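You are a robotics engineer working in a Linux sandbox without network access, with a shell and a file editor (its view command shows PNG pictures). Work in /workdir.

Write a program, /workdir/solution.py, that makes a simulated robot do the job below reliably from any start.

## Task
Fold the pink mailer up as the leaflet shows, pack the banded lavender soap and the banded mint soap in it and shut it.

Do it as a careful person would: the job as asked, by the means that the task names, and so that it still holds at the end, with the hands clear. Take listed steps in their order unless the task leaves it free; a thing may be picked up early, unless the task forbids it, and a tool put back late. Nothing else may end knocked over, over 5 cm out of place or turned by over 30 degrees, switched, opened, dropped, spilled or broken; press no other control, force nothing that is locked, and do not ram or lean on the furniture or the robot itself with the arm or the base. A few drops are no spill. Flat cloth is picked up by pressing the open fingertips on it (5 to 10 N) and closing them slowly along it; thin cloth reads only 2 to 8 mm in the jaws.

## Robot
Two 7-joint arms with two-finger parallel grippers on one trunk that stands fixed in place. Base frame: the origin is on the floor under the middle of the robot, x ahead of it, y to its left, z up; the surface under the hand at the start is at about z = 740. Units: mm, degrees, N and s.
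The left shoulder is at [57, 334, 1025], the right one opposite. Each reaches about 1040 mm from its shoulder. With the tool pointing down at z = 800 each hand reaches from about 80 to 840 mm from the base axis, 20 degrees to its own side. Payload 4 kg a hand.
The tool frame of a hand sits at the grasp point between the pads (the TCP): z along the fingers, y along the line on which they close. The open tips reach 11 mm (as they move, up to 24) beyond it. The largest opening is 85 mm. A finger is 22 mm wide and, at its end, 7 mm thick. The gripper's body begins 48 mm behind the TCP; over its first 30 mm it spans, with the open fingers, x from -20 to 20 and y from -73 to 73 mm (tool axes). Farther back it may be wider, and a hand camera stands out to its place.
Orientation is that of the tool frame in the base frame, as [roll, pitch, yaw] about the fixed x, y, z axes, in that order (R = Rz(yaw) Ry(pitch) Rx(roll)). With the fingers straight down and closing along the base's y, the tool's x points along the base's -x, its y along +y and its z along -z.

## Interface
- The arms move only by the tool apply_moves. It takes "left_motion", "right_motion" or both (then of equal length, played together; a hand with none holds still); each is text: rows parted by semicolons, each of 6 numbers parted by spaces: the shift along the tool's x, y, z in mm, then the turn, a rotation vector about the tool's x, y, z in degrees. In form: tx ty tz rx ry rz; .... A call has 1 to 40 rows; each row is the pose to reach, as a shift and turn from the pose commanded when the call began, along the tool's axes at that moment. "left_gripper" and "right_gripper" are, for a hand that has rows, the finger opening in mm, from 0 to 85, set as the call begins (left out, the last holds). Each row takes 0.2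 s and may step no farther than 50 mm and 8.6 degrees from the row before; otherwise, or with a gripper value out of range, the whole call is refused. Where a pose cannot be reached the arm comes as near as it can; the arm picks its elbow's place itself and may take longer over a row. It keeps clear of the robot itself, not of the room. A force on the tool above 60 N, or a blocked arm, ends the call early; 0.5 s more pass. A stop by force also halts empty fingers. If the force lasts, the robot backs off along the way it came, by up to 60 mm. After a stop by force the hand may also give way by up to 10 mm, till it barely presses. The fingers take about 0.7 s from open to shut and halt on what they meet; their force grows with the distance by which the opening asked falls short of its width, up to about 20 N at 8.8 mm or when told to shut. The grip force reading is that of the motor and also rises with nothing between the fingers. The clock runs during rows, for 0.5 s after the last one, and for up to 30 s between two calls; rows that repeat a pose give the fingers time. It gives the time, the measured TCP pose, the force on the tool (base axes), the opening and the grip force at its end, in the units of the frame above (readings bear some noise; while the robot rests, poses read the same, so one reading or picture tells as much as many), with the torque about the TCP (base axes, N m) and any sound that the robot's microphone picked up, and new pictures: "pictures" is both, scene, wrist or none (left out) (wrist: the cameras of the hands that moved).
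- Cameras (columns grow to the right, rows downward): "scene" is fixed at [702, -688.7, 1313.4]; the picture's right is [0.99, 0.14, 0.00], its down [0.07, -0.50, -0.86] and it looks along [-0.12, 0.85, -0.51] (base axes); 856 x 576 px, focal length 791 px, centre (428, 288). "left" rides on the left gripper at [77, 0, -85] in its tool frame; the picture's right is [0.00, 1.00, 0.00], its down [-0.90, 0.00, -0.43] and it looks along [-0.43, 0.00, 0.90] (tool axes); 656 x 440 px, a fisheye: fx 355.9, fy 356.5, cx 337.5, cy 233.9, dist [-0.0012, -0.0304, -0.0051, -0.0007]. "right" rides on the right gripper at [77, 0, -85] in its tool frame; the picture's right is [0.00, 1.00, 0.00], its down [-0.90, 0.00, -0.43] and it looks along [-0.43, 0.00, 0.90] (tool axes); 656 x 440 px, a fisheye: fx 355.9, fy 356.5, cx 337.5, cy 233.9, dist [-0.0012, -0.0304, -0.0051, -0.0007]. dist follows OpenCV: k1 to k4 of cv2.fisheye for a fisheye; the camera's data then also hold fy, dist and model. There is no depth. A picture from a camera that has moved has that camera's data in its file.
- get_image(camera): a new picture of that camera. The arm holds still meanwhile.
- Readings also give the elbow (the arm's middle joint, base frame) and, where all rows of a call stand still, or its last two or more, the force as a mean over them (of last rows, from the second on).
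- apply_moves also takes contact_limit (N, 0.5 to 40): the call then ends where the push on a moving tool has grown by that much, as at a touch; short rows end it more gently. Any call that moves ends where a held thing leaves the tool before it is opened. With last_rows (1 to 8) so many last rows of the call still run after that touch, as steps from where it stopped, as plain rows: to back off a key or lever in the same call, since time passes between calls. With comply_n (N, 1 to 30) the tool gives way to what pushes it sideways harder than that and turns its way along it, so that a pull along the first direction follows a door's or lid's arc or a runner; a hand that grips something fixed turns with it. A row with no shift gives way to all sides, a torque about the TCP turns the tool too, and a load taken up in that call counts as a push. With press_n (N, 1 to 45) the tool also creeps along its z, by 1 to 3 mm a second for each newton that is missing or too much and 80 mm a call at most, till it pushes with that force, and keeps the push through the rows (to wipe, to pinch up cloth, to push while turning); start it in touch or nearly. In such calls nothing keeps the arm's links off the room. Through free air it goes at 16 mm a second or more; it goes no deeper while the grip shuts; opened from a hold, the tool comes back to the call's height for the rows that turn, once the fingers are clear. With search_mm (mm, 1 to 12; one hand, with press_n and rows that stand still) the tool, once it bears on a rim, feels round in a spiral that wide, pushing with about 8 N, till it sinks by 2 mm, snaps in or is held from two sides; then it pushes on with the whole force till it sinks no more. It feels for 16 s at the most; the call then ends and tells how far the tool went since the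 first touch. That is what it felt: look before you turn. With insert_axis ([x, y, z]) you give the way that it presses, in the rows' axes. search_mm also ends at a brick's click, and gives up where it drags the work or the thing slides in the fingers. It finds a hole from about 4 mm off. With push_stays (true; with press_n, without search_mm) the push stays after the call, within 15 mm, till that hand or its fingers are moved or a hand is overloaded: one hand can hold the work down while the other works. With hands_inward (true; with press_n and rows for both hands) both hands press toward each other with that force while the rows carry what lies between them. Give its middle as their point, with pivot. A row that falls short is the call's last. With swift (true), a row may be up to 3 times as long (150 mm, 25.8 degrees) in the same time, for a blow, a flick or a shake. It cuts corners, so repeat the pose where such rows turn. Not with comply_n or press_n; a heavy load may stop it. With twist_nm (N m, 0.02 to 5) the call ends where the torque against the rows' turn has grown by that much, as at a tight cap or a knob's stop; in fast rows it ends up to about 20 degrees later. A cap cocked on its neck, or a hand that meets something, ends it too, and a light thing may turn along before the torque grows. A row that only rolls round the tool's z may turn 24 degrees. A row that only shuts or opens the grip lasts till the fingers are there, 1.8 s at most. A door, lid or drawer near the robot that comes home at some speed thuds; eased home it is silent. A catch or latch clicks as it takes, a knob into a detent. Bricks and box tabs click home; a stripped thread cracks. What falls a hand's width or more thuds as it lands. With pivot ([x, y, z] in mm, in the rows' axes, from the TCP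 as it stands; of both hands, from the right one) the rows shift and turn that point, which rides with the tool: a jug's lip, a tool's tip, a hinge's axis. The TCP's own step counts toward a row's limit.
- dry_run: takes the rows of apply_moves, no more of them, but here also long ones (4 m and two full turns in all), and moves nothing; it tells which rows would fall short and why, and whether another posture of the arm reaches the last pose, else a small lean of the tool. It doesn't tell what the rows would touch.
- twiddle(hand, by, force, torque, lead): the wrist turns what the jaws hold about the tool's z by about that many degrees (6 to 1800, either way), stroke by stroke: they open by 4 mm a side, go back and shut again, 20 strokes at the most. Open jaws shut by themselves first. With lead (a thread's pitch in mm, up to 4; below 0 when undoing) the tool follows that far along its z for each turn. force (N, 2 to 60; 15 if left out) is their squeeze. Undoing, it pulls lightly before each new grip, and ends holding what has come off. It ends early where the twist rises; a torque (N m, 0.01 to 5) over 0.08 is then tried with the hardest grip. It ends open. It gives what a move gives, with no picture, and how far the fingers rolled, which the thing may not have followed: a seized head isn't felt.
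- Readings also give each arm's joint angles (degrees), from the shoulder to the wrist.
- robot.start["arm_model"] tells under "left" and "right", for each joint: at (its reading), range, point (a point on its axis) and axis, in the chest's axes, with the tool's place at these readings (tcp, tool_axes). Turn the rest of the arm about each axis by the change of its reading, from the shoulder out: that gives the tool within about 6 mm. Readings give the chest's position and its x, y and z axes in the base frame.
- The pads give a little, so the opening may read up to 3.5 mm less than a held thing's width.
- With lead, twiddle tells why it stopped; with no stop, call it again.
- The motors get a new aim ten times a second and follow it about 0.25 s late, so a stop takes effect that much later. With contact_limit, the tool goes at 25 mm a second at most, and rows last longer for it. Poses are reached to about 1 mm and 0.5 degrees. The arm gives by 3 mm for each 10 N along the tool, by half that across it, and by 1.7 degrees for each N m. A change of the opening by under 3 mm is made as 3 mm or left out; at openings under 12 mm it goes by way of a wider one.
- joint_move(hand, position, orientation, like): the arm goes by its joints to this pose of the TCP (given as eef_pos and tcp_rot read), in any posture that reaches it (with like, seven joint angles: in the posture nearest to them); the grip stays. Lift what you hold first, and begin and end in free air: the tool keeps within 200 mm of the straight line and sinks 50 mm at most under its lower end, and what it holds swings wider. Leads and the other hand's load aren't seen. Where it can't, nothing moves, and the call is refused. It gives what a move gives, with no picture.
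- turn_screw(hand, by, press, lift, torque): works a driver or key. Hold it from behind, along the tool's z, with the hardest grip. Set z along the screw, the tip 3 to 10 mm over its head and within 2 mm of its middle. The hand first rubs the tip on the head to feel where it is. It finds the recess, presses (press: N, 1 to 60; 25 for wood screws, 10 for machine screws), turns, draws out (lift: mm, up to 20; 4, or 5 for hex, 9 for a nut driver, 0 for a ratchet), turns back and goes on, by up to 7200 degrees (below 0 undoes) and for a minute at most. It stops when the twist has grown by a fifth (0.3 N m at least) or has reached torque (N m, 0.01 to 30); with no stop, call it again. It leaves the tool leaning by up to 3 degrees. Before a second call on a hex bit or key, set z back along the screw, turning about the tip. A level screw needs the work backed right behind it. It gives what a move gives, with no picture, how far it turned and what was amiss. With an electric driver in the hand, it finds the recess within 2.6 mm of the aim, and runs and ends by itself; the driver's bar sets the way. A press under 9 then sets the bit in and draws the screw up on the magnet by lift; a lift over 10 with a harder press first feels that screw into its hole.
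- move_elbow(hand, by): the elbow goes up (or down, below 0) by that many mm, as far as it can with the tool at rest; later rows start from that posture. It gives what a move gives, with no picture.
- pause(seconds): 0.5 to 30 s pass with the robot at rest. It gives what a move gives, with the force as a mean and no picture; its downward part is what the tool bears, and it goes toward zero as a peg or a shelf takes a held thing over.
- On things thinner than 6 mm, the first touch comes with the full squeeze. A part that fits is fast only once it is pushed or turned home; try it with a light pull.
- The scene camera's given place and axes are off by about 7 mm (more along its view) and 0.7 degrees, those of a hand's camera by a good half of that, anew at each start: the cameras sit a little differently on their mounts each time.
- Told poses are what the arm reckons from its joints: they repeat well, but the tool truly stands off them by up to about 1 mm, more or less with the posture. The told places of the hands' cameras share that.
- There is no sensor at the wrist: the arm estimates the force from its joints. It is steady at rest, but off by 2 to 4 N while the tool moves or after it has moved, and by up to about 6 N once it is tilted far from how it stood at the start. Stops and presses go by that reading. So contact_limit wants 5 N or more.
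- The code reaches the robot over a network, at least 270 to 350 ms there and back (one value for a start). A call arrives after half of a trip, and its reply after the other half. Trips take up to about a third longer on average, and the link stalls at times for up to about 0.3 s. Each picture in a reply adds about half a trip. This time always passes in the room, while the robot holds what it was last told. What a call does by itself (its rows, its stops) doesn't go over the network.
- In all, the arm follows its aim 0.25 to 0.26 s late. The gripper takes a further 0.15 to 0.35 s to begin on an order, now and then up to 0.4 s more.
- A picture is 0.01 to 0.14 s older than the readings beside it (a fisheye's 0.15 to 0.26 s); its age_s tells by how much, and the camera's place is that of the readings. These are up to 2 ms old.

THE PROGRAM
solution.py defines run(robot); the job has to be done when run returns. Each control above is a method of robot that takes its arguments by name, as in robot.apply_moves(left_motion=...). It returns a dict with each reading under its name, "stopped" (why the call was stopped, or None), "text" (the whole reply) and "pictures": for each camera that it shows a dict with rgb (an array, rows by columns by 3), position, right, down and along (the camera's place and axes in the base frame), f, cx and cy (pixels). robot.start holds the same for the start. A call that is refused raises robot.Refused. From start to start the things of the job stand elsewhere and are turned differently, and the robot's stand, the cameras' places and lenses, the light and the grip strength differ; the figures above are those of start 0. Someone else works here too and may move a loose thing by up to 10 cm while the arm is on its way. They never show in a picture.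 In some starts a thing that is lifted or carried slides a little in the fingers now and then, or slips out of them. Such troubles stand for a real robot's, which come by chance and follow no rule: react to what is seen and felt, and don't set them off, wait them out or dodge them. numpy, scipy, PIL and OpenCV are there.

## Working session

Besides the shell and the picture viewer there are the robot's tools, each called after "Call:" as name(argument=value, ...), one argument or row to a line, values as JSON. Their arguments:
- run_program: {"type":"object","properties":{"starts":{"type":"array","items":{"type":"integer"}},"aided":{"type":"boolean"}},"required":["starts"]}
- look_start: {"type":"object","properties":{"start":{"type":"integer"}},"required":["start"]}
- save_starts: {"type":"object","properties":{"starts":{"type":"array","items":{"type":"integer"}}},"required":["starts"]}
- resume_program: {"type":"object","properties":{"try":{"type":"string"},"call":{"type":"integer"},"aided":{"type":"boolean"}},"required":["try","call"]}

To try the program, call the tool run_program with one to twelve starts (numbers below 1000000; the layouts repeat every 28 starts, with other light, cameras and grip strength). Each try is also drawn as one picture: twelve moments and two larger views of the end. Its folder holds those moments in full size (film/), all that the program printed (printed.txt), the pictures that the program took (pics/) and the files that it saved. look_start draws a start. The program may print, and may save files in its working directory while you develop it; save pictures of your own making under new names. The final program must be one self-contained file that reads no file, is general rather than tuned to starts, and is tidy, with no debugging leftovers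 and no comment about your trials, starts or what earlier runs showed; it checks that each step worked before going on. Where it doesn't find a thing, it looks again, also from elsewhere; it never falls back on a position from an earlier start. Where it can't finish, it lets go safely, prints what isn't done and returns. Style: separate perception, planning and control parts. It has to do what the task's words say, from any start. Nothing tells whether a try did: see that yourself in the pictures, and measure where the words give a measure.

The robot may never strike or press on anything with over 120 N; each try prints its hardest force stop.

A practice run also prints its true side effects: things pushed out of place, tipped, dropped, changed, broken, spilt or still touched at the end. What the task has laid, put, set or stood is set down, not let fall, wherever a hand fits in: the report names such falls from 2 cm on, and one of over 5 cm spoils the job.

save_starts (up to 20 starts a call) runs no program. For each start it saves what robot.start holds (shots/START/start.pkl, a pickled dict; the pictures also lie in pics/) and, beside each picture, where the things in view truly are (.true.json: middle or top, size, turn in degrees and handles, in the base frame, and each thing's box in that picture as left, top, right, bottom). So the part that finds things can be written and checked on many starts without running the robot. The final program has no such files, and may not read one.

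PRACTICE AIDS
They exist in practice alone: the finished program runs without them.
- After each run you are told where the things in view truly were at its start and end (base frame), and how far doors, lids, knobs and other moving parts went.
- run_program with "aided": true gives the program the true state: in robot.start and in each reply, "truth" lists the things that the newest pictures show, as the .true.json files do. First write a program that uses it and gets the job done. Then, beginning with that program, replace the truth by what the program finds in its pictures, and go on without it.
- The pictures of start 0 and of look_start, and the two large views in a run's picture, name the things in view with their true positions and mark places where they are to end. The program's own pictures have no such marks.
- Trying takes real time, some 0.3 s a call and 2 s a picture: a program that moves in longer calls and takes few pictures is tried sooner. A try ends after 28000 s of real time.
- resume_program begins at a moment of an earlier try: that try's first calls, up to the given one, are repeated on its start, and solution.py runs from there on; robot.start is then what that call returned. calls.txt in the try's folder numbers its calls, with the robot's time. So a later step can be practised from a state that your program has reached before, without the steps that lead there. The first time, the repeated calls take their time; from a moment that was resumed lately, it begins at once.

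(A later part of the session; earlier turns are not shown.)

View /workdir/tmp/a.png

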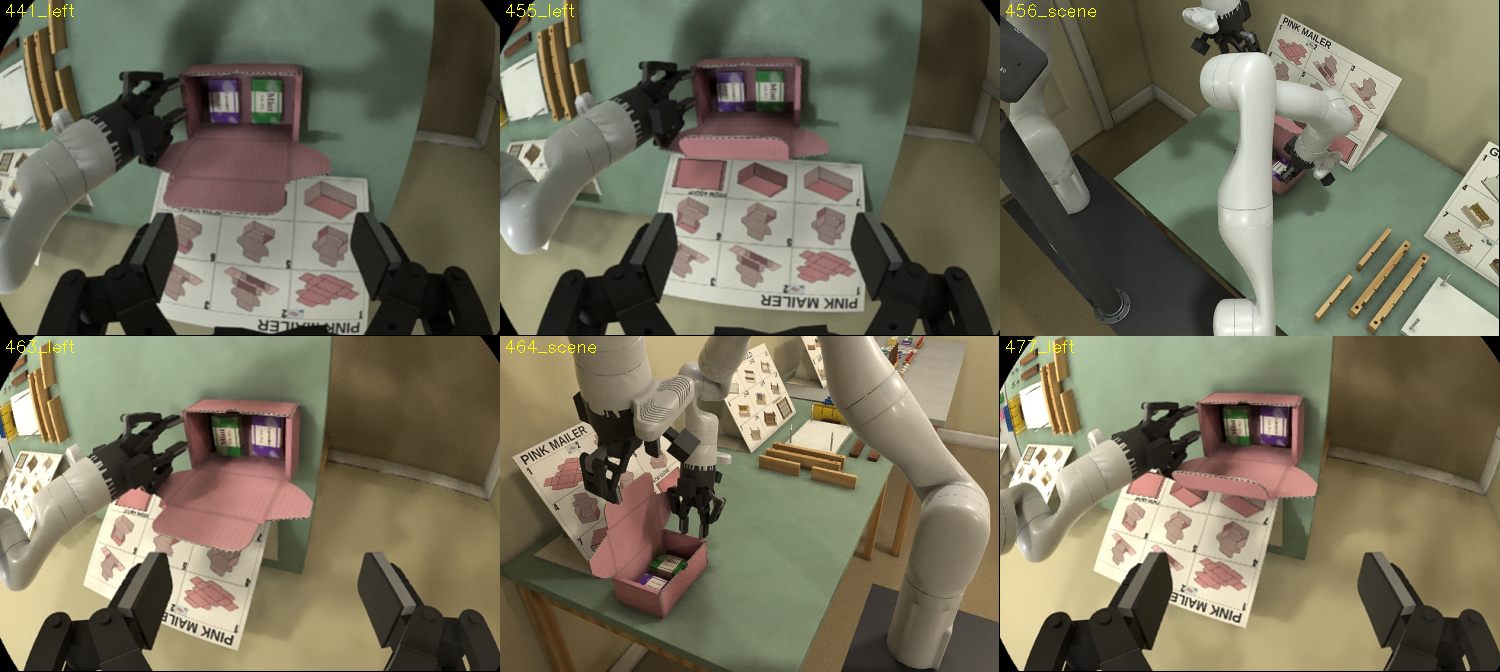

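```bash
cd /workdir && cat src/20_see.py
```

```text
# ====================================================================================== perception


class Camera:
    """What has been learnt about a camera: the table's colour in it, and how it sits off its told place."""

    def __init__(self, name):
        self.cast = None
        self.error = np.zeros(6)
        self.doubt = np.repeat((8.0, 0.8) if name == 'scene' else (4.0, 0.4), 3)


class View:
    """A picture, with its colours told apart by how they differ from the table's."""

    def __init__(self, picture, camera):
        self.camera = camera
        self.told = pose(picture['position'], np.array([picture[axis] for axis in ('right', 'down', 'along')]).T)
        self.focal = np.array([picture['f'], picture.get('fy', picture['f'])])
        self.centre = np.array([picture['cx'], picture['cy']]) - 0.5
        self.lens = np.r_[1, picture['dist']] if picture.get('model') == 'fisheye' else None
        rgb = cv2.GaussianBlur(picture['rgb'].astype(np.float32), (0, 0), 0.8)
        chroma = np.log((rgb[..., ::2] + 4) / (rgb[..., 1:2] + 4))
        self.grey, lit = rgb.mean(-1), rgb.max(-1) > 22
        if camera.cast is None:
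            camera.cast = self.table_colour(chroma[rgb[..., 1] > 45])
        red, blue = np.moveaxis(chroma - camera.cast.astype(np.float32), -1, 0)
        self.pinkness = np.minimum.reduce([red, 0.73 * (red + blue), 0.3 + red - blue + red.clip(0) / 3]) * lit - 0.26
        self.table = (abs(red + 0.05) < 0.13) & (abs(blue + 0.03) < 0.13) & lit
        self.backdrop = self.table | (blue < -0.08) & lit
        self.vote = (self.pinkness > 0).astype(np.float32) - self.table
        self.soaps = {'lavender': (blue > 0.45) & (blue > red + 0.05) & lit, 'mint': (red < -0.25) & (blue < 0) & lit}

    @staticmethod
    def table_colour(chroma):
        """The least red of the colours that fill much of the picture."""
        bins = np.arange(-0.8, 0.8, 0.02)
        shares = ndimage.uniform_filter(np.histogram2d(*chroma.T, bins=bins)[0], 5) * 25 / len(chroma)
        peaks = np.argwhere((shares == ndimage.maximum_filter(shares, 5)) & (shares >= min(0.05, shares.max())))
        return np.median(chroma[np.linalg.norm(chroma - bins[peaks[0]] - 0.01, axis=1) < 0.07], axis=0)

    @property
    def frame(self):
        return self.told @ pose(self.camera.error[:3], from_rotvec(self.camera.error[3:]))

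    def project(self, points):
        local = apply(inverse(self.frame), points)
        aside = np.hypot(local[..., 0], local[..., 1]) + 1e-9
        angle = np.minimum(np.arctan2(aside, local[..., 2]), 1.4)
        radius = np.tan(angle) if self.lens is None else angle * np.polyval(self.lens[::-1], angle ** 2)
        return self.centre + self.focal * local[..., :2] * (radius / aside)[..., None]

    def on_plane(self, pixels, height):
        """Where the rays through some pixels meet a level plane."""
        offset = (pixels - self.centre) / self.focal
        radius = np.linalg.norm(offset, axis=-1, keepdims=True) + 1e-9
        angle = np.arctan(radius) if self.lens is None else radius
        for _ in range(0 if self.lens is None else 4):
            angle = radius / np.polyval(self.lens[::-1], angle ** 2)
        frame = self.frame
        rays = np.concatenate([offset / radius * np.sin(angle), np.cos(angle)], -1) @ frame[:3, :3].T
        return frame[:3, 3] + rays * (height - frame[2, 3]) / np.minimum(rays[..., 2:], -0.02)

    @staticmethod
    def sample(image, pixels, smooth=False):
        rows_columns = np.moveaxis(pixels[..., ::-1], -1, 0)
        return ndimage.map_coordinates(image, rows_columns, order=int(smooth), cval=0)

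    def inside(self, pixels, border=4):
        return ((pixels > border) & (pixels < np.array(self.table.shape[::-1]) - 1 - border)).all(-1)

    def faces(self, mailer):
        """For each point of the outlines, the face of the card that is turned toward the camera."""
        frames = mailer.frame @ mailer.panel_frames()
        return np.sign(((self.frame[:3, 3] - frames[:, :3, 3]) * frames[:, :3, 2]).sum(1))[EDGE_PANELS]

    def outline(self, mailer, faces, shifts=0):
        return self.project(apply(mailer.frame, mailer.locate(EDGE_PANELS, EDGE_POINTS + shifts, faces)))

    def silhouette(self, mailer):
        pixels = np.round(self.outline(mailer, self.faces(mailer)) * 8).astype(np.int32)
        mask = np.zeros(self.table.shape, np.uint8)
        for index in range(len(Mailer.NAMES)):
            cv2.fillPoly(mask, [pixels[EDGE_PANELS == index]], 1, shift=3)
        return mask

    def agreement(self, mailer):
        return self.vote[self.silhouette(mailer) > 0].sum()


class EdgeMatch:
    """Pairs the points on the mailer's silhouette with the nearest places where pink gives way to the background."""

    def __init__(self, view, mailer, reach):
        self.view, self.faces = view, view.faces(mailer)
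        pixels = view.outline(mailer, self.faces)
        along = view.outline(mailer, self.faces, EDGE_NORMALS[:, ::-1] * (1, -1)) - pixels
        normals = along[:, ::-1] * (1, -1) / (np.linalg.norm(along, axis=1, keepdims=True) + 1e-9)
        normals *= np.sign(((view.outline(mailer, self.faces, EDGE_NORMALS) - pixels) * normals).sum(1))[:, None]
        mask = view.silhouette(mailer)
        bare = view.inside(pixels) & (view.sample(mask, pixels + 2.5 * normals) + view.sample(mask, pixels + 7 * normals) == 0)
        steps = np.arange(-reach, reach + 1.0)
        lines = pixels[:, None] + normals[:, None] * steps[:, None]
        profile = view.sample(view.pinkness, lines, smooth=True)
        crossing = (profile[:, :-1] > 0) & (profile[:, 1:] <= 0)
        crossing &= view.sample(view.backdrop, lines[:, :-1] + 5 * normals[:, None])
        offsets = steps[:-1] + profile[:, :-1] / np.maximum(profile[:, :-1] - profile[:, 1:], 1e-6)
        offsets = np.where(crossing, offsets, np.inf)
        offsets = offsets[np.arange(len(pixels)), abs(offsets).argmin(1)]
        self.used = bare & np.isfinite(offsets)
        self.normals = normals[self.used]
        self.targets = pixels[self.used] + self.normals * offsets[self.used, None]
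        belied = (view.sample(view.table, pixels - 4 * normals) | (view.sample(view.pinkness, pixels + 4 * normals) > 0))
        self.hits, self.misses = (bare & (abs(offsets) < 2)).sum(), (bare & belied).sum()

    def residuals(self, mailer):
        return ((self.view.outline(mailer, self.faces)[self.used] - self.targets) * self.normals).sum(1)


def fit_mailer(views, expected, calibrate=()):
    """Fits place and angles to the edges in some views, and with them the errors of the cameras to calibrate.

    Gives the mailer, the number of edge points that bear it out and the number that belie it.
    """
    count = len(Mailer.NAMES)
    prior = np.concatenate([expected.place, expected.angles] + [np.zeros(6) for _ in calibrate])
    doubt = np.concatenate([(50, 50, 20), expected.spread()] + [camera.doubt for camera in calibrate])
    values = np.concatenate([prior[:3 + count]] + [camera.error for camera in calibrate])

    def unpack(values):
        for camera, error in zip(calibrate, values[3 + count:].reshape(-1, 6)):
            camera.error = error
        return Mailer(values[:3], values[3:3 + count])

    def residuals(values):
        mailer = unpack(values)
        return np.concatenate([match.residuals(mailer) for match in matches])

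    for reach in (20, 16, 12, 8, 5, 4, 3, 3):
        matches = [EdgeMatch(view, unpack(values), reach) for view in views]
        now = residuals(values)
        weights = 0.5 / (1 + (now / (reach / 3)) ** 2)
        jacobian = np.array([(residuals(values + 0.05 * unit) - now) / 0.05 for unit in np.eye(len(values))])
        values = values - np.linalg.solve(jacobian * weights @ jacobian.T + np.diag(doubt ** -2),
                                          jacobian @ (weights * now) + (values - prior) / doubt ** 2)
    matches = [EdgeMatch(view, unpack(values), 3) for view in views]
    return unpack(values), sum(match.hits for match in matches), sum(match.misses for match in matches)


def search_place(views, mailer, span, turn):
    """The place near the mailer's present one at which its panels best cover what is pink."""
    points = mailer.locate(EDGE_PANELS[::5], (EDGE_POINTS - 5 * EDGE_NORMALS)[::5])
    best = mailer.place
    for span, step, turn, yaw_step in ((span, 20, turn, 10), (20, 5, 10, 2.5)):
        shifts = np.arange(-span, span + 1, step)
        places = best + np.stack(np.meshgrid(shifts, shifts, np.arange(-turn, turn + 0.1, yaw_step)), -1).reshape(-1, 3)
        moved = placed(places, points) + (0, 0, TABLE_Z)
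        votes = sum(view.sample(view.vote, view.project(moved)).sum(1) for view in views)
        best = places[votes.argmax()]
    return mailer.at(best)


def search_angle(views, mailer, crease, angles, variants=({},)):
    """The angle of one crease, and the variant of some others, at which the silhouette best covers what is pink.

    In doubt the mailer stays as it is.
    """
    changes = [{name: angle for name, angle in variant.items() if abs(angle - mailer[name]) > 15} for variant in variants]
    choices = [mailer.bent({**change, crease: angle}) for change in changes for angle in angles]
    votes = [sum(view.agreement(choice) for view in views) - 4 * abs(choice[crease] - mailer[crease]) for choice in choices]
    stays = max(votes) < sum(view.agreement(mailer) for view in views) + 40
    return mailer if stays else choices[np.argmax(votes)]


def find_mailer(views, expected, crease=None, variants=({},)):
    """The mailer as the views show it, or None. It may have been moved, and one crease may have any angle."""
    def guesses():
        raised_by = max(24, expected['back wall'])
        rocked = expected.bent({'base': raised_by, 'back wall': raised_by})
        shapes = (expected, rocked) if rocked.rocks and expected['front wall'] > 55 else (expected,)
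        for span, turn in ((0, 0), (140, 40), (200, 180)):
            for shape in shapes:
                guess = search_place(views, shape, span, turn) if span else shape
                yield guess
                if guess['back wall'] > 15:
                    yield search_angle(views, guess, 'back wall', guess['back wall'] + np.arange(-20, 21, 4))

    for guess in guesses():
        mailer, hits, misses = fit_mailer(views, guess)
        other = search_angle(views, mailer, crease, range(0, 125, 6), variants) if crease else mailer
        if other is not mailer:
            guess = guess.bent({name: other[name] for name in (crease, *variants[0])})
            mailer, hits, misses = fit_mailer(views, guess.at(mailer.place))
        if hits > 50 and misses < hits / 6:
            return Mailer(mailer.place, np.where(abs(guess.angles) > 10, mailer.angles, guess.angles)).bent({'base': 0})
    return None


def find_blank(views, calibrate):
    """Searches for the flat blank around the largest pink patches on the table."""
    cells = np.stack(np.meshgrid(np.arange(100, 1200, 8.0), np.arange(-1100, 1100, 8.0), [TABLE_Z + CARD]), -1)[:, :, 0]
    pink = sum(view.sample(view.vote, view.project(cells)) for view in views) > 0
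    labels, _ = ndimage.label(ndimage.binary_opening(pink, iterations=2))
    sizes = np.bincount(labels.ravel())[1:]
    for label in np.argsort(-sizes)[:min(3, (sizes > 300).sum())] + 1:
        x, y, _ = cells[labels == label].mean(0)
        blank = search_place(views, Mailer((x, y, 0)), 160, 180)
        blank, hits, misses = fit_mailer(views, blank, calibrate)
        if hits > 150 and misses < hits / 6:
            return blank
    return None


def find_soap(view, name, bottom=TABLE_Z):
    """The frames (y along the bar) at which a bar of soap fits the patches of its colour, the best fitting first."""
    mask = cv2.morphologyEx(view.soaps[name].astype(np.uint8), cv2.MORPH_OPEN, np.ones((2, 2)), anchor=(0, 0))
    pixels = np.argwhere(mask & view.soaps[name])[:, ::-1].astype(float)
    points = view.on_plane(pixels, bottom + SOAP[2] * 0.7)[:, :2]
    corners = np.array([(x, y, z) for x in (-0.5, 0.5) for y in (-0.5, 0.5) for z in (0, 1)]) * (SOAP[1], SOAP[0], SOAP[2])
    directions = np.c_[cos(np.arange(0, 360, 15)), sin(np.arange(0, 360, 15))].T
    found = []
    while len(points) > 60 and len(found) < 4:
        seeds = points[::len(points) // 30]
        middle = seeds[(np.linalg.norm(points - seeds[:, None], axis=-1) < 45).sum(1).argmax()]
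        for radius in (90, 75, 62):
            own = np.linalg.norm(points - middle, axis=1) < radius
            middle = (points[own].min(0) + points[own].max(0)) / 2
        extent = (pixels[own] @ directions).max(0)
        scale = np.linalg.norm(view.frame[:3, 3] - (*middle, bottom)) / view.focal[0]

        def gaps(values):
            seen = view.project(placed(values[None, :3], corners)[0] + (0, 0, bottom))
            return np.r_[((seen @ directions).max(0) - extent) * scale - values[3], values[3] - 1]

        axis = np.linalg.eigh(np.cov(points[own].T) + np.eye(2))[1][:, 1] if own.sum() > 2 else (1, 0)
        fit = least_squares(gaps, (*middle, bearing(axis) - 90, 1), loss='soft_l1', f_scale=1.5)
        cut_off = not view.inside(pixels[own], 2).all()
        found.append(SoapSighting(fit.x[:3], np.sqrt(np.mean(fit.fun ** 2)) + 5 * cut_off, scale))
        pixels, points = pixels[~own], points[~own]
    return sorted((sighting for sighting in found if sighting.misfit < 3.2), key=lambda sighting: sighting.misfit)


def locate_soap(views, name, room, near=None):
    """The place on the table that most views give for a soap, or None."""
    sightings = [sighting for view in views for sighting in find_soap(view, name)
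                 if room.lookup(room.to_edge, sighting.place) > 0
                 and (near is None or np.linalg.norm(sighting.place[:2] - near[:2]) < 200)]

    def doubt(one):
        return one.misfit * one.grain / sum(np.linalg.norm(one.place[:2] - other.place[:2]) < 25 for other in sightings) ** 2

    return min(sightings, key=doubt).place if sightings else None


def soap_in_box(view, name, mailer):
    """Where in the mailer's frame a soap shows inside the box, or None."""
    pixels = np.argwhere(view.soaps[name])[:, ::-1]
    points = apply(inverse(mailer.frame), view.on_plane(pixels, TABLE_Z + CARD + SOAP[2]))[:, :2]
    points = points[(abs(points) < (HALF_WIDTH - 4, HALF_DEPTH + 2)).all(1)]
    area = len(points) * (np.linalg.norm(view.frame[:3, 3] - mailer.frame[:3, 3]) / view.focal[0]) ** 2
    return np.median(points, axis=0) if area > 350 else None


@dataclass
class SoapSighting:
    place: np.ndarray
    misfit: float  # mm
    grain: float   # mm for each pixel


class Room:
    """The table and what stands on it. A spot is known to be free where a camera sees the table through it."""

    CELL = 10.0
    CORNER = np.array([0.0, -1300.0, TABLE_Z])
    SHAPE = (130, 260, 46)
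    TALLEST = 290

    def __init__(self, views=(), mailer=None):
        cells = np.moveaxis(np.indices(self.SHAPE), 0, -1) * self.CELL + self.CORNER
        self.table = self.heights = np.zeros(self.SHAPE[:2])
        if views:
            self.carve(cells[:, :, :int(self.TALLEST / self.CELL)], views, mailer)
        else:
            self.heights = self.TALLEST * (cells[:, :, 0, 0] > 300)
        self.space = ndimage.distance_transform_edt(cells[..., 2] >= TABLE_Z + self.heights[..., None]) * self.CELL
        self.to_things = self.signed_distance(self.heights > 0)
        self.to_edge = self.signed_distance(self.table == 0)

    def carve(self, cells, views, mailer):
        free, ground = np.zeros(cells.shape[:3], bool), np.zeros(cells.shape[:2], bool)
        for view in views:
            mask = self.flat_ground(view, mailer)
            seen = view.sample(mask, view.project(cells))
            free |= seen
            # The table's side has the colour of its top, so a spot must pass a little lower down as well.
            ground |= seen[:, :, 0] & view.sample(mask, view.project(cells[:, :, 0] - (0, 0, 25)))
        labels, _ = ndimage.label(ndimage.binary_opening(ground, iterations=2))
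        ground = np.argwhere(labels == np.bincount(labels[labels > 0]).argmax())[:, ::-1].astype(np.int32)
        self.table = cv2.fillConvexPoly(np.zeros(self.SHAPE[:2], np.uint8), cv2.convexHull(ground), 1)
        corners = cv2.boxPoints(cv2.minAreaRect(ground))
        top = cv2.fillConvexPoly(np.zeros_like(self.table), np.round(corners).astype(np.int32), 1)
        heights = np.where(free.any(2), free.argmax(2) * self.CELL, self.TALLEST)
        self.heights = ndimage.grey_opening(heights * ndimage.binary_erosion(top, iterations=3), size=2)
        spots = cells[:, :, 0, :2]
        self.trim_leaflet(spots, views, mailer.place[:2])
        # A table may well stand against a wall with the long side that is turned away from the robot.
        corners = corners[:, ::-1] * self.CELL + self.CORNER[:2]
        across = min((corners[1] - corners[0], corners[2] - corners[1]), key=np.linalg.norm)
        across = across / np.linalg.norm(across) * np.sign(across @ corners.mean(0))
        self.heights[spots @ across > (corners @ across).max()] = 1000

    def trim_leaflet(self, spots, views, near):
        """Cuts the nearest tall block back to the leaning board on which the views agree, if there is one."""
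        distances = np.where(self.heights >= self.TALLEST, np.linalg.norm(spots - near, axis=-1), np.inf)
        if distances.min() > 700:
            return
        labels, _ = ndimage.label(self.heights > 0)
        block = labels == labels.flat[distances.argmin()]
        corners = cv2.approxPolyDP(cv2.convexHull(spots[block].astype(np.float32)), 14, True)[:, 0]
        sides = [side for side in zip(corners, np.roll(corners, 1, axis=0)) if np.linalg.norm(side[1] - side[0]) > 250]
        if not sides:
            return
        first, last = min(sides, key=lambda side: np.linalg.norm(np.mean(side, axis=0) - near))
        back = (last - first)[::-1] * (1, -1) / np.linalg.norm(last - first)
        back *= np.sign(back @ (first - near))
        foot = np.pad(np.linspace(first, last, 70)[8:-8], ((0, 0), (0, 1))) + (0, 0, TABLE_Z)

        def agreement(lean):
            face = foot + np.arange(20, 220, 5)[:, None, None] * np.r_[back * sin(lean), cos(lean)]
            prints = []
            for view in views:
                pixels = view.project(face)
                if view.inside(pixels).mean() > 0.8:
                    grey = np.log(view.sample(view.grey, pixels) + 10)
                    detail = np.clip(ndimage.gaussian_filter(grey, 1.5) - ndimage.gaussian_filter(grey, 5), -0.15, 0.15)
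                    prints.append(detail.ravel())
            return np.sort(np.triu(np.corrcoef(prints), 1).ravel())[-2:].mean() if len(prints) > 1 else 0

        score, lean = max((agreement(lean), lean) for lean in range(4, 50, 2))
        if score > 0.4:
            face = ((spots - first) @ back + 15) * cos(lean) / sin(lean)
            self.heights[block] = np.clip(face, 20, self.heights)[block]

    @staticmethod
    def flat_ground(view, mailer):
        """The pixels that show the table, the flat blank or a soap."""
        mask = view.table | (view.silhouette(mailer) > 0) & (view.pinkness > 0)
        mask = mask.astype(np.uint8)
        for name in SOAPS:
            for sighting in find_soap(view, name):
                rim = [(31 * x, 45 * y, z) for x in (-1, 1) for y in (-1, 1) for z in (0, SOAP[2])]
                pixels = view.project(apply(on_table(*sighting.place), rim)).astype(np.int32)
                cv2.fillConvexPoly(mask, cv2.convexHull(pixels), 1)
        blank = cv2.dilate(view.silhouette(mailer), np.ones((9, 9)))
        mask = cv2.morphologyEx(mask, cv2.MORPH_CLOSE, np.ones((3, 3))) | blank & cv2.dilate(mask, np.ones((9, 9)))
        _, labels, stats, _ = cv2.connectedComponentsWithStats(cv2.erode(mask, np.ones((3, 3))), connectivity=4)
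        return (labels > 0) & (stats[labels, cv2.CC_STAT_AREA] > 2500)

    def signed_distance(self, mask):
        cells = np.where(mask, 0.5 - ndimage.distance_transform_edt(mask), ndimage.distance_transform_edt(~mask) - 0.5)
        return cells * self.CELL

    def lookup(self, grid, points):
        index = np.round((points[..., :grid.ndim] - self.CORNER[:grid.ndim]) / self.CELL).astype(int)
        return grid[tuple(np.moveaxis(np.clip(index, 0, np.array(grid.shape) - 1), -1, 0))]

    def clearance(self, balls, radii):
        above = np.maximum(0, balls[..., 2] - TABLE_Z - self.CELL * self.SHAPE[2])
        return (self.lookup(self.space, balls) + above - radii).min(-1)
```

```bash
cd /workdir && cat src/70_job.py && cat dev/replay.py && cat tmp/p2.py
```

```text
# ========================================================================================= the job


class Job(Pilot):
    TRIES = 4

    def __init__(self, robot):
        super().__init__(robot)
        self.recipe, self.sites = Recipe(), None
        self.packed = {}   # where each packed soap lies in the box
        self.carried = None

    def tasks(self):
        walls, lid = self.recipe.walls, self.recipe.lid
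        yield 'finding the things', self.begin
        for i, step in enumerate(walls):
            yield f'folding the {step.crease}', partial(self.fold, walls[i:] + lid)
        for name in SOAPS:
            yield f'packing the {name} soap', partial(self.pack, name)
        for i, step in enumerate(lid):
            yield f'folding the {step.crease}', partial(self.fold, lid[i:])
        yield 'taking the hands away', self.stand_back

    def run(self):
        tasks = list(self.tasks())
        for done, (name, task) in enumerate(tasks):
            if not self.persist(name, task):
                self.persist('taking the hands away', self.stand_back)
                print('Not done:', ', '.join(dict.fromkeys(name for name, _ in tasks[done:-1])))
                return
        print('The mailer is folded, packed and shut.')

    def persist(self, name, task):
        for attempt in range(self.TRIES):
            try:
                if attempt:
                    self.put_down_safely()
                    self.come_free()
                task(again=attempt > 0)
                return True
            except Trouble as trouble:
                print(f'Trouble in {name}: {trouble}')
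        return False

    def begin(self, again):
        self.survey()
        self.sites = Sites(self.planner)
        for name in set(SOAPS) - set(self.soaps):
            self.search_soap(name)

    def stand_back(self, again):
        self.put_down_safely()
        self.release()
        for hand in HANDS:
            self.rest(hand)

    # ------------------------------------------------------------------------------------- folding

    def fold(self, ahead, again):
        """Does the first of the steps that lie ahead."""
        step = ahead[0]
        if again:
            self.check(step, step.ways[0][1].hand)
            if step.is_done(self.mailer):
                return
        ahead = [step.fitted_to(self.mailer)] + ahead[1:]
        for _ in range(4):
            self.find_room(ahead, choosy=again)
            place = self.mailer.place
            grasp, stroke = way = self.sites.best_way(ahead[0], self.mailer, list(self.soaps.values()), self.grasp)
            self.clear_away(spread_over([place], low_parts(way)))
            if grasp is None or grasp is not self.grasp or distance_between(self.grasp_place, place) > 4:
                if grasp:
                    self.take(grasp, passing=self.sites.passing(way, place))
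                else:
                    self.release()
                self.look(stroke.hand)
            if distance_between(self.mailer.place, place) <= (4 if grasp else 15):
                break
        else:
            raise Trouble("the mailer doesn't stay where it is")
        self.perform(stroke)
        self.mailer = step.result(self.mailer)
        self.check(step, stroke.hand)
        if not step.is_done(self.mailer):
            raise Trouble(f'it stands at {self.mailer[step.crease]:.0f} degrees')

    def check(self, step, hand):
        self.look(hand, step.camera, step.crease, step.variants)

    def find_room(self, steps, choosy=False):
        """Slides the mailer, if need be, to where the arms can do the next steps."""
        rocks = self.mailer.rocks
        can_pinch = self.mailer['front wall'] > 55 and not rocks
        at_first = 2 if rocks else 13 if choosy else 11 if can_pinch else 8
        for enough in [at_first] + [min(at_first, 7)] * (4 if can_pinch else 14):
            path = self.sites.next_place(self.mailer, steps, list(self.soaps.values()), enough)
            if len(path) == 1:
                return
            if can_pinch:
                grasp, path = self.sites.grasp_to_slide(self.recipe.pinches, path)
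            else:
                presses = self.recipe.far_presses if rocks else self.recipe.presses
                grasp, path = self.sites.grasp_to_slide(presses, first_stage(path))
            swept = spread_over(path[1:], lying_parts(self.mailer))
            self.clear_away(np.hstack([swept.reshape(1, -1, 4), spread_over(path[:1], grasp.low)]), margin=4)
            self.take(grasp, [on_table(*place) @ grasp.grip for place in path] + list(on_table(*path[-1]) @ grasp.path[::-1]))
            self.look(OTHER[grasp.hand])
            if distance_between(self.mailer.place, path[0]) < 10:
                self.rest(OTHER[grasp.hand], make_room=False)
                self.slide(grasp, path if can_pinch else with_wobble(path, grasp.grip[:3, 3]))
                self.look(OTHER[grasp.hand] if can_pinch else self.release())
        raise Trouble('no place was reached at which the arms have room')

    def slide(self, grasp, path):
        pressing = inverse(on_table(*self.grasp_place)) @ self.hands.aim[grasp.hand]
        try:
            self.hands.move(grasp.hand, [on_table(*place) @ pressing for place in path[1:]], step=16)
        finally:
            self.grasp_place = place_of(self.hands.aim[grasp.hand] @ inverse(pressing))
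            self.mailer = self.mailer.at(self.grasp_place)

    # ------------------------------------------------------------------------------------- the soaps

    def clear_away(self, balls, margin=8):
        for name in list(self.soaps):
            if soaps_met([self.soaps[name]], balls, margin).any():
                self.release()
                self.set_aside(name, self.pick_up(name, self.recipe.fetching_grips), balls[0])

    def pack(self, name, again):
        if again:
            self.look_into_box(HANDS[0])
        while name not in self.packed:
            self.find_room(self.recipe.lid)
            self.release()
            if again or name not in self.soaps:
                self.search_soap(name)
            halves = [half for half in SIDE if all(np.sign(x) != SIDE[half] for x, _ in self.packed.values())] or list(SIDE)
            if self.sites.pick(self.soaps[name], self.recipe.packing_grips, self.mailer, halves).score < 7:
                self.set_aside(name, self.pick_up(name, self.recipe.fetching_grips), np.zeros((0, 4)))
            pick = self.pick_up(name, self.recipe.packing_grips, halves)
            self.put_down(pick, pick.grip.in_box(pick.half, self.mailer.frame), pick.grip.size + 8)
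            self.look_into_box(pick.hand)
            if name not in self.packed:
                raise Trouble("it doesn't show in the box")

    def look_into_box(self, hand):
        view = self.look(hand)
        for name in SOAPS:
            spot = soap_in_box(view, name, self.mailer)
            if spot is not None:
                self.packed[name] = spot
                self.soaps.pop(name, None)

    def pick_up(self, name, grips, halves=()):
        """Goes over a soap, looks at it once more from there and takes it."""
        for _ in range(4):
            expected = self.soaps[name]
            pick = self.sites.pick(expected, grips, self.mailer, halves)
            if pick.score < 0:
                raise Trouble(f'the {name} soap is out of reach')
            hand, grip = pick.hand, pick.grip
            frame = grip.frame(expected, pick.turn)
            self.travel(hand, [frame @ p for p in poses_of(grip.hover + grip.take)])
            self.hands.play(hand, grip.hover, frame)
            seen = locate_soap([self.view(hand)], name, self.planner.room, expected)
            if seen is None:
                self.search_soap(name)
                continue
            self.soaps[name] = seen = np.r_[seen[:2], expected[2] + wrap(seen[2] - expected[2], 180)]
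            if distance_between(seen, expected) < 14:
                self.hands.play(hand, grip.take, grip.frame(seen, pick.turn))
                self.carried, pick.name = pick, name
                self.hands.play(hand, grip.lift, grip.frame(seen, pick.turn), carrying=True)
                return pick
        raise Trouble(f"the {name} soap doesn't stay where it is")

    def set_aside(self, name, pick, balls):
        """Sets the soap that a hand carries down within easy reach, clear of the mailer and of some balls."""
        balls = np.vstack([balls, spread_over([self.mailer.place], lying_parts(self.mailer))[0]])
        others = [place for other, place in self.soaps.items() if other != name]
        frame = self.sites.spot_aside(pick, self.soaps[name], self.mailer, balls, others, self.recipe.packing_grips)
        if frame is None:
            raise Trouble(f'there is no free spot for the {name} soap')
        self.put_down(pick, frame @ pick.grip.grip, min(85, pick.grip.size + 24))
        self.soaps[name] = pick.grip.soap_place(frame)

    def put_down(self, pick, laid, opening):
        hands, hand = self.hands, pick.hand
        self.travel(hand, [raised(laid, 85), laid], carrying=True)
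        hands.move(hand, [raised(laid, 85)], carrying=True)
        self.check_grip()
        if hands.lower(hand, raised(laid, -2)) > SOAP[2] + 9:
            hands.move(hand, [raised(laid, 85)], carrying=True)
            raise Trouble('the soap met something on its way down')
        self.check_grip()
        self.carried = None
        hands.move(hand, [hands.aim[hand]], opening, settle=3)
        hands.move(hand, [backed(hands.aim[hand], 100)], step=25)

    def check_grip(self):
        if self.hands.opening(self.carried.hand) < SOAP[2] - 5:
            self.carried = None
            raise Trouble('the soap slipped out')

    def put_down_safely(self):
        """After a trouble: a soap that is still in the jaws goes back to the table."""
        pick = self.carried
        if pick and self.hands.opening(pick.hand) > SOAP[2] - 5:
            self.set_aside(pick.name, pick, np.zeros((0, 4)))
        self.carried = None


def run(robot):
    Job(robot).run()
"""helpers to replay perception on a run's pictures"""
exec(open('/workdir/tmp/env.py').read())
SHORT = lambda n: ''.join(w[0] for w in n.split()).upper()
def run_views(run):
    d=glob.glob('/workdir/runs/%s*'%run)[0]
    pics,cams=pickle.load(open(d+'/log.pkl','rb')); files=sorted(glob.glob(d+'/pics/*.png')); files=files[len(files)-len(pics):]
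    C={k:Camera(k) for k in cams}
    for k in C: C[k].__dict__.update(cams[k])
    out={}; T={}
    for (c,p,t),f in zip(pics,files):
        for x in t or []: T[x['name']]=x
        m=T.get('pink mailer'); tm=m and Mailer((*m['centre'][:2],m['yaw']),[T.get('pink mailer '+n.replace('wing','lid wing'),{}).get('now',0) for n in Mailer.NAMES])
        out[int(os.path.basename(f)[:3])]=(lambda c=c,p=p,f=f: View({**p,'rgb':cv2.imread(f)[...,::-1]},C[c])),tm
    return out
def angles(m): return ' '.join('%s%.0f'%(SHORT(n),a) for n,a in zip(Mailer.NAMES,m.angles) if abs(a)>3)
exec(open('/workdir/dev/replay.py').read())
import time
V=run_views('071_start323')
ks=sorted(V); print(ks[-16:])
exp=Mailer((522,-27,-97)).bent({'front wall':80,'back wall':25,'left front ear':-6,'right front ear':-6})
for a,b in zip(ks[-18::2],ks[-17::2]):
    t0=time.time(); views=[V[a][0](),V[b][0]()]
    for e in (exp,exp.bent({'back wall':0})):
        m=find_mailer(views,e,'back wall',[{}]); print(a,b,m and (m.place.round(1),angles(m)),'%.1fs'%(time.time()-t0))
```

```bash
cd /workdir && cat src/55_steps.py && cat src/65_pilot.py && cat src/05_card.py
```

```text
class Stroke:
    """Moves of one hand in the frame of the thing that it works on, with what is needed to judge them."""

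    ENDS_FREE = True

    def __init__(self, hand, moves, side=None):
        self.hand, self.moves = hand, on_side(side or hand, moves)
        self.approach(Mailer((0, 0, 0)))
        balls, width = [], 0
        for move in self.moves:
            width = width if move.width is None else move.width
            body = np.vstack([np.pad(finger_outline(width)[::11], ((0, 0), (0, 1))), HAND_BALLS[4:]])
            balls += [np.c_[apply(p, body[:, :3]), body[:, 3]] for p in move.poses]
        balls = np.vstack(balls)
        self.low = np.unique(np.round(balls[balls[:, 2] - balls[:, 3] < 35] / 5), axis=0) * 5

    def approach(self, mailer):
        """Sets the path to judge by: it begins and ends above what stands up from the mailer."""
        poses = [mailer.frame @ p for p in poses_of(self.moves)]
        drop, rise = (lifted_clear(poses[i], keep_out(mailer)) for i in (0, -1))
        self.path = inverse(mailer.frame) @ key_poses([drop] + poses + [rise] * self.ENDS_FREE)


class Grasp(Stroke):
    """A hold on the mailer by one of the hands."""

    ENDS_FREE = False

    def __init__(self, hand, hold, side=None):
        super().__init__(hand, hold.down, side)
        self.release = on_side(side or hand, hold.up)
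        touch, self.grip = on_side(side or hand, [Move([hold.touch, hold.grip])])[0].poses
        width = [move.width for move in hold.down if move.width is not None][-1]
        self.feet = apply(touch, [(0, y * width / 2, fingertip_reach(width)) for y in (-1, 1)])


@dataclass
class Step:
    """A fold, with the ways to make it: each a grasp, or None, and the other hand's stroke."""
    crease: str
    ways: list
    angle: float         # at which the crease should come to rest
    least: float         # and the least that will do
    camera: float = -90  # bearing, in the mailer's frame, from which that is best seen
    along: dict = field(default_factory=dict)   # other creases that are set with it
    before: dict = field(default_factory=dict)  # and their angles till then
    remedy: 'Step' = None                       # what to do if it has sprung open again
    together: int = 1                           # so many steps, from this one on, are done at one place

    def is_done(self, mailer):
        return mailer[self.crease] >= self.least

    @property
    def variants(self):
        """How the other creases may stand after a try."""
        return [self.along] + [self.before] * bool(self.along) + ([self.remedy.before] if self.remedy else [])

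    def fitted_to(self, mailer):
        return self.remedy if self.remedy and all(mailer[name] > 15 for name in self.remedy.before) else self

    def result(self, mailer):
        return mailer.bent({**self.along, self.crease: self.angle})


class Recipe:
    """The steps of the leaflet in their order, the grasps to slide the mailer by, and the grips for a soap."""

    def __init__(self):
        def way(grasps, hand, moves):
            return grasps[OTHER[hand]], Stroke(hand, moves)

        def either(hold, moves):
            return [(Grasp(OTHER[hand], hold), Stroke(hand, moves)) for hand in HANDS]

        pinch = {hand: Grasp(hand, Pinch()) for hand in HANDS}
        rim = {hand: Grasp(hand, hold_on_rim()) for hand in HANDS}
        front, back, side = FrontWall(), BackWall(), SideWall()
        self.walls = [Step('front wall', either(front.holds[0], front.lift), 42, 25),
                      Step('front wall', either(front.holds[1], front.crease), 82, 68,
                           along={'left front ear': -6, 'right front ear': -6}),
                      Step('back wall', either(back.holds[0], back.lift), 25, 16, together=2),
                      Step('back wall', either(back.holds[1], back.crease), 99, 86,
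                           along={'front wall': 67, 'left back ear': -43, 'right back ear': -43})]
        self.walls += [Step(f'{hand} {name} ear', [way(pinch, hand, fold_ear(end))], 82, 55, -90 * end,
                            along={'front wall': 90, 'back wall': 88})
                       for hand in ('right', 'left') for name, end in (('back', 1), ('front', -1))]
        self.walls.append(Step('back wall', [way(pinch, 'left', right_back_wall())], 88, 84))
        for hand, grasps in (('left', pinch), ('right', rim)):
            roll = Step(f'{hand} outer wall', [way(grasps, hand, side.roll)], 90, 82,
                        along={f'{hand} wall top': 92, f'{hand} inner wall': 88, f'{hand} front ear': 90,
                               f'{hand} back ear': 90, 'front wall': 89, 'back wall': 88})
            roll.remedy = replace(roll, ways=[way(grasps, hand, right_back_wall() + side.roll_again)],
                                  before={f'{hand} wall top': 52, f'{hand} inner wall': 44})
            self.walls += [roll, Step(roll.crease, [way(grasps, hand, side.seat)], 90, 82)]
        self.lid = [Step('tuck flap', [way(rim, hand, fold_tuck(camera)) for hand in HANDS for camera in (0, 180)], 56, 40)]
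        self.lid += [Step(f'{hand} wing', [way(rim, hand, fold_wing())], 98, 80) for hand in ('right', 'left')]
        self.lid.append(Step('lid', [(None, Stroke(hand, Lid(camera, tilt).moves))
                                     for hand in HANDS for camera in (180, 0) for tilt in (30, 12)], 90, 84,
                             along={'tuck flap': 88, 'left wing': 90, 'right wing': 90}))
        for i, step in enumerate(self.lid):
            step.together = len(self.lid) - i
        mailer = Mailer((0, 0, 0))
        for step in self.walls + self.lid:
            step.before = {name: mailer[name] for name in step.along}
            for stroke in [stroke for way in step.ways for stroke in way if stroke]:
                stroke.approach(mailer)
            if step.remedy:
                step.remedy.ways[0][1].approach(mailer.bent({**step.remedy.before, step.crease: 45}))
            mailer = step.result(mailer)
        self.pinches = list(pinch.values())
        self.presses = [Grasp(hand, Hold.on_blank(120, 0, lean, camera, 85, force=13), side)
                        for lean in (0, 25, -25) for hand in HANDS for side in SIDE for camera in (0, 180)]
        self.far_presses = [Grasp(hand, Hold.on_blank(168, 0, lean, camera, 70, force=13, hover=80))
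                            for lean in (20, 0) for hand in HANDS for camera in (0, 180)]
        self.packing_grips = [SoapGrip(8, -90), SoapGrip(29, 90)]
        self.fetching_grips = [SoapGrip(tilt, 90, size) for size in SOAP[1::-1] for tilt in (0, 20, 35, 50)]


class Pilot:
    """Takes the hands from one piece of work to the next, and keeps track of the mailer and the soaps."""

    def __init__(self, robot):
        self.start, self.hands = robot.start, Hands(robot)
        self.cameras = {name: Camera(name) for name in ('scene',) + HANDS}
        self.planner = Planner(robot.start, Room())
        self.mailer = Mailer((500, 0, -90))
        self.soaps = {}  # places of the soaps that lie on the table
        self.grasp = self.grasp_place = None

    def view(self, camera):
        return View(self.hands.picture(camera), self.cameras[camera])

    def holds(self, hand):
        return self.grasp is not None and self.grasp.hand == hand

    def balls(self, hand):
        return self.planner.arms[hand].balls(self.hands.joints(hand))

    def travel(self, hand, poses, carrying=False, make_room=True, passing=None):
        """Brings a hand over the first of some poses, in a posture that suits them all."""
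        hands, planner, other = self.hands, self.planner, OTHER[hand]

        def trip():
            return Trip(hand, hands.joints(hand), hands.aim[hand], poses, self.mailer, self.balls(other), self.holds(other),
                        passing)

        way = planner.straight_way(trip())
        if way:
            hands.move(hand, way, step=45, carrying=carrying)
            if planner.suits(trip(), hands.joints(hand), way[-1]) > 14:
                return
        route = planner.route(trip())
        if route.score < 12 and make_room and not self.holds(other) and self.rest(other, make_room=False):
            route = planner.route(trip())
        if route.score < -25:
            raise Trouble(f'the {hand} arm has no free way')
        if route.rise[2, 3] > hands.aim[hand][2, 3] + 1:
            hands.move(hand, [route.rise], step=45, carrying=carrying)
        for goal, joints in route.swings:
            hands.swing(hand, goal, joints)

    def rest(self, hand, make_room=True):
        """Takes a hand out of the way; tells whether it had to move."""
        goal = self.planner.resting_pose(hand, self.mailer.place)
        moves = np.linalg.norm(goal[:3, 3] - self.hands.aim[hand][:3, 3]) > 60
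        if moves:
            self.travel(hand, [goal], make_room=make_room)
        return moves

    def perform(self, stroke, then=(), passing=None):
        frame = self.mailer.frame
        poses = [frame @ p for p in poses_of(stroke.moves)] + list(then)
        self.travel(stroke.hand, poses + [frame @ stroke.path[-1]] * stroke.ENDS_FREE, passing=passing)
        self.hands.play(stroke.hand, stroke.moves, frame)

    def take(self, grasp, then=(), passing=None):
        if self.release() == OTHER[grasp.hand]:
            self.rest(OTHER[grasp.hand])
        self.perform(grasp, then, passing)
        self.grasp, self.grasp_place = grasp, self.mailer.place

    def release(self):
        """Lets go of the mailer; gives the hand that held it."""
        grasp, self.grasp = self.grasp, None
        if grasp:
            self.hands.play(grasp.hand, grasp.release, on_table(*self.grasp_place))
        return grasp and grasp.hand

    def view_from_above(self, hand, target, camera, height=340):
        others = self.balls(OTHER[hand]) if self.holds(OTHER[hand]) else None
        self.travel(hand, [self.planner.look_pose(hand, target, camera, height, others)])
        if self.hands.width[hand] < 60:
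            self.hands.move(hand, [self.hands.aim[hand]], 85)
        return self.view(hand)

    def look(self, hand, camera=-90, crease=None, variants=({},)):
        """Brings the mailer's place and angles, and the soaps' places, up to date; gives the hand's view."""
        for turn in (0, 90, -90):
            middle = self.mailer.locate(EDGE_PANELS, EDGE_POINTS).mean(0) * (0, 0.7, 0) + (20 * SIDE[hand], 0, 0)
            views = [self.view_from_above(hand, apply(self.mailer.frame, middle)[:2], self.mailer.place[2] + camera + turn),
                     self.view('scene')]
            mailer = find_mailer(views, self.mailer, crease, variants)
            if mailer:
                self.mailer = mailer
                for name, place in self.soaps.items():
                    seen = locate_soap(views, name, self.planner.room, place)
                    self.soaps[name] = place if seen is None else seen
                return views[0]
        raise Trouble("the mailer doesn't look as it should")

    def survey(self):
        """Finds the blank, then views it from all round to calibrate the cameras and to map the table."""
        cameras = list(self.cameras.values())
        views = [View(picture, self.cameras[name]) for name, picture in self.start['pictures'].items()]
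        for hand in HANDS:
            self.hands.move(hand, [raised(self.hands.aim[hand], TABLE_Z + 370 - self.hands.aim[hand][2, 3])], step=45)
        for hand, y in (('left', 250), ('right', -250), ('left', 550), ('right', -550)):
            blank = find_blank(views, cameras)
            if blank:
                self.mailer = blank
                views = self.view_all_round()
                blank = find_blank(views, cameras)
                if blank and all(EdgeMatch(view, blank, 3).misses < 40 for view in views):
                    self.mailer = blank
                    self.planner.room = Room(views, blank)
                    found = {name: locate_soap(views, name, self.planner.room) for name in SOAPS}
                    self.soaps = {name: place for name, place in found.items() if place is not None}
                    return
            for camera in cameras:
                camera.error = np.zeros(6)
            views = [self.view_from_above(hand, np.array([500, y]), 0, 380), self.view('scene')]
        raise Trouble("the flat mailer wasn't found")

    def view_all_round(self):
        middle = apply(self.mailer.frame, (0, 60, 0))[:2]
        ahead, views = bearing(middle), []
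        self.rest('right')
        for hand in HANDS:
            for distance, way, camera in ((0, 0, 180), (170, 0, 0), (150, 90, 90)):
                way = ahead - SIDE[hand] * way
                target = middle + distance * np.array([cos(way), sin(way)])
                views.append(self.view_from_above(hand, target, ahead - SIDE[hand] * camera, 380))
            self.rest(hand)
        return views + [self.view('scene')]

    def search_soap(self, name):
        """Looks for a soap where it was last seen, and then all round the mailer."""
        last = self.soaps.pop(name, None)
        middle = self.mailer.place[:2]
        targets = [] if last is None else [last[:2]]
        for target in targets + [middle + shift for shift in ((0, 230), (0, -230), (220, 0))]:
            hand = min(HANDS, key=lambda hand: np.linalg.norm(target - self.planner.arms[hand].shoulder[:2]))
            views = [self.view_from_above(hand, target, bearing(target), 360), self.view('scene')]
            place = locate_soap(views, name, self.planner.room)
            if place is not None:
                self.soaps[name] = place
                return
        raise Trouble(f"the {name} soap wasn't found")

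    def come_free(self):
        """After a trouble: opens the jaws a little and draws the hands back the way that they point."""
        for hand in HANDS:
            now = self.hands.measured(hand)
            if not self.holds(hand) and now[2, 3] < TABLE_Z + 250:
                self.hands.move(hand, [self.hands.aim[hand]], min(85, round(self.hands.opening(hand)) + 12), settle=2)
                self.hands.move(hand, [backed(now, 80)], step=20)
        self.release()
CARD = 3.0           # thickness; the creases lie in its middle
HALF_DEPTH = 54.0    # from the middle of the base to the front and the back crease
HALF_WIDTH = 88.0    # and to the side creases
WALL = 65.0
LID = 104.5
RIM = 68.2           # top of a finished side wall
SOAP = (78.0, 50.0, 19.0)
SOAPS = ('lavender', 'mint')


def cut_pattern():
    """For each panel of the flat blank: the panel that it hangs on, a point and the axis of its crease, its outline."""
    def across(half):
        return half + [(-x, y) for x, y in half[::-1]]

    def lengthwise(half):
        return half + [(x, -y) for x, y in half[::-1]]

    panels = {
        'base': (None, (0, 54), (-1, 0), across([(88, -54), (88, 54)])),
        'front wall': ('base', (0, -54), (-1, 0), across([(4, -109), (9, -113), (10, -118.5), (85, -118.5), (85, -54)])),
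        'back wall': ('base', (0, 54), (1, 0), across([(85, 54), (85, 119)])),
        'lid': ('back wall', (0, 119), (1, 0), across([(77, 119), (77, 223.5)])),
        'tuck flap': ('lid', (0, 223.5), (1, 0),
                      across([(71.5, 223.5), (71.5, 262), (68.8, 272), (61.5, 279.3), (51.5, 282)]))}
    ear = [(85, 57.8), (131, 57.8), (135, 60), (135, 100), (110, 114.5), (85, 117)]
    for hand, side in SIDE.items():
        for name, parent, x, outline in (
                ('outer wall', 'base', 88, lengthwise([(88, -54.5), (153.2, -54.5)])),
                ('wall top', f'{hand} outer wall', 153.2, lengthwise([(153.2, -53), (160.1, -53)])),
                ('inner wall', f'{hand} wall top', 160.1,
                 lengthwise([(160.1, -51), (222, -48.5), (222, -38), (225, -36), (225, -20), (222, -18)])),
                ('front ear', 'front wall', 85, [(x, -y) for x, y in ear[::-1]]),
                ('back ear', 'back wall', 85, ear),
                ('wing', 'lid', 77, [(77, 121), (97, 127), (114, 137), (126, 151), (132, 167), (132, 198), (77, 217.5)])):
            panels[f'{hand} {name}'] = (parent, (x * side, 0), (0, -side), [(x * side, y) for x, y in outline[::side]])
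    return panels


class Mailer:
    """The card as hinged panels: where its base lies (x, y, yaw) and the angle of each crease."""

    PATTERN = cut_pattern()
    NAMES = list(PATTERN)

    def __init__(self, place, angles=None):
        self.place = np.array(place, float)
        self.angles = np.zeros(len(self.NAMES)) if angles is None else np.array(angles, float)

    def __getitem__(self, name):
        return self.angles[self.NAMES.index(name)]

    def bent(self, angles):
        return Mailer(self.place, [angles.get(name, now) for name, now in zip(self.NAMES, self.angles)])

    def at(self, place):
        return Mailer(place, self.angles)

    def spread(self):
        """By how much each angle may change unseen: hardly at a flat crease, more at a bent one."""
        return np.where(abs(self.angles) > 10, 4.0, np.arange(len(self.NAMES)) > 0) + 1e-3

    @property
    def rocks(self):
        """With its back wall half raised, the mailer rocks back onto its lid when it is let go."""
        return 10 < self['back wall'] < 60

    @property
    def frame(self):
        return on_table(*self.place)

    def panel_frames(self):
        """For each panel, what takes the middle of the flat card to the mailer's frame."""
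        frames = {None: pose((0, 0, CARD / 2))}
        for (name, (parent, (x, y), (a, b), _)), c, s in zip(self.PATTERN.items(), cos(self.angles), sin(self.angles)):
            turn = np.array([[c + a * a * (1 - c), 0, b * s], [0, c + b * b * (1 - c), -a * s], [-b * s, a * s, c]])
            frames[name] = frames[parent] @ pose((x, y, 0) - turn @ (x, y, 0), turn)
        return np.array([frames[name] for name in self.NAMES])

    def locate(self, panels, points, faces=0):
        """Points of the flat card in the mailer's frame; faces is 1 for the inside, -1 for the outside."""
        flat = np.c_[points, faces * np.full(len(points), CARD / 2), np.ones(len(points))]
        return np.einsum('nij,nj->ni', self.panel_frames()[panels], flat)[:, :3]


def trace_outlines(spacing=7):
    """Points along the outlines of all panels: the panel of each, its place on the flat card, the outward direction."""
    rows = []
    for index, (*_, outline) in enumerate(Mailer.PATTERN.values()):
        for first, last in zip(np.array(outline, float), np.roll(outline, -1, axis=0)):
            length = np.linalg.norm(last - first)
            count = max(1, round(length / spacing))
            outward = np.array([last[1] - first[1], first[0] - last[0]]) / length
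            rows += [(index, *(first + (last - first) * (i + 0.5) / count), *outward) for i in range(count)]
    rows = np.array(rows)
    return rows[:, 0].astype(int), rows[:, 1:3], rows[:, 3:]


EDGE_PANELS, EDGE_POINTS, EDGE_NORMALS = trace_outlines()
```

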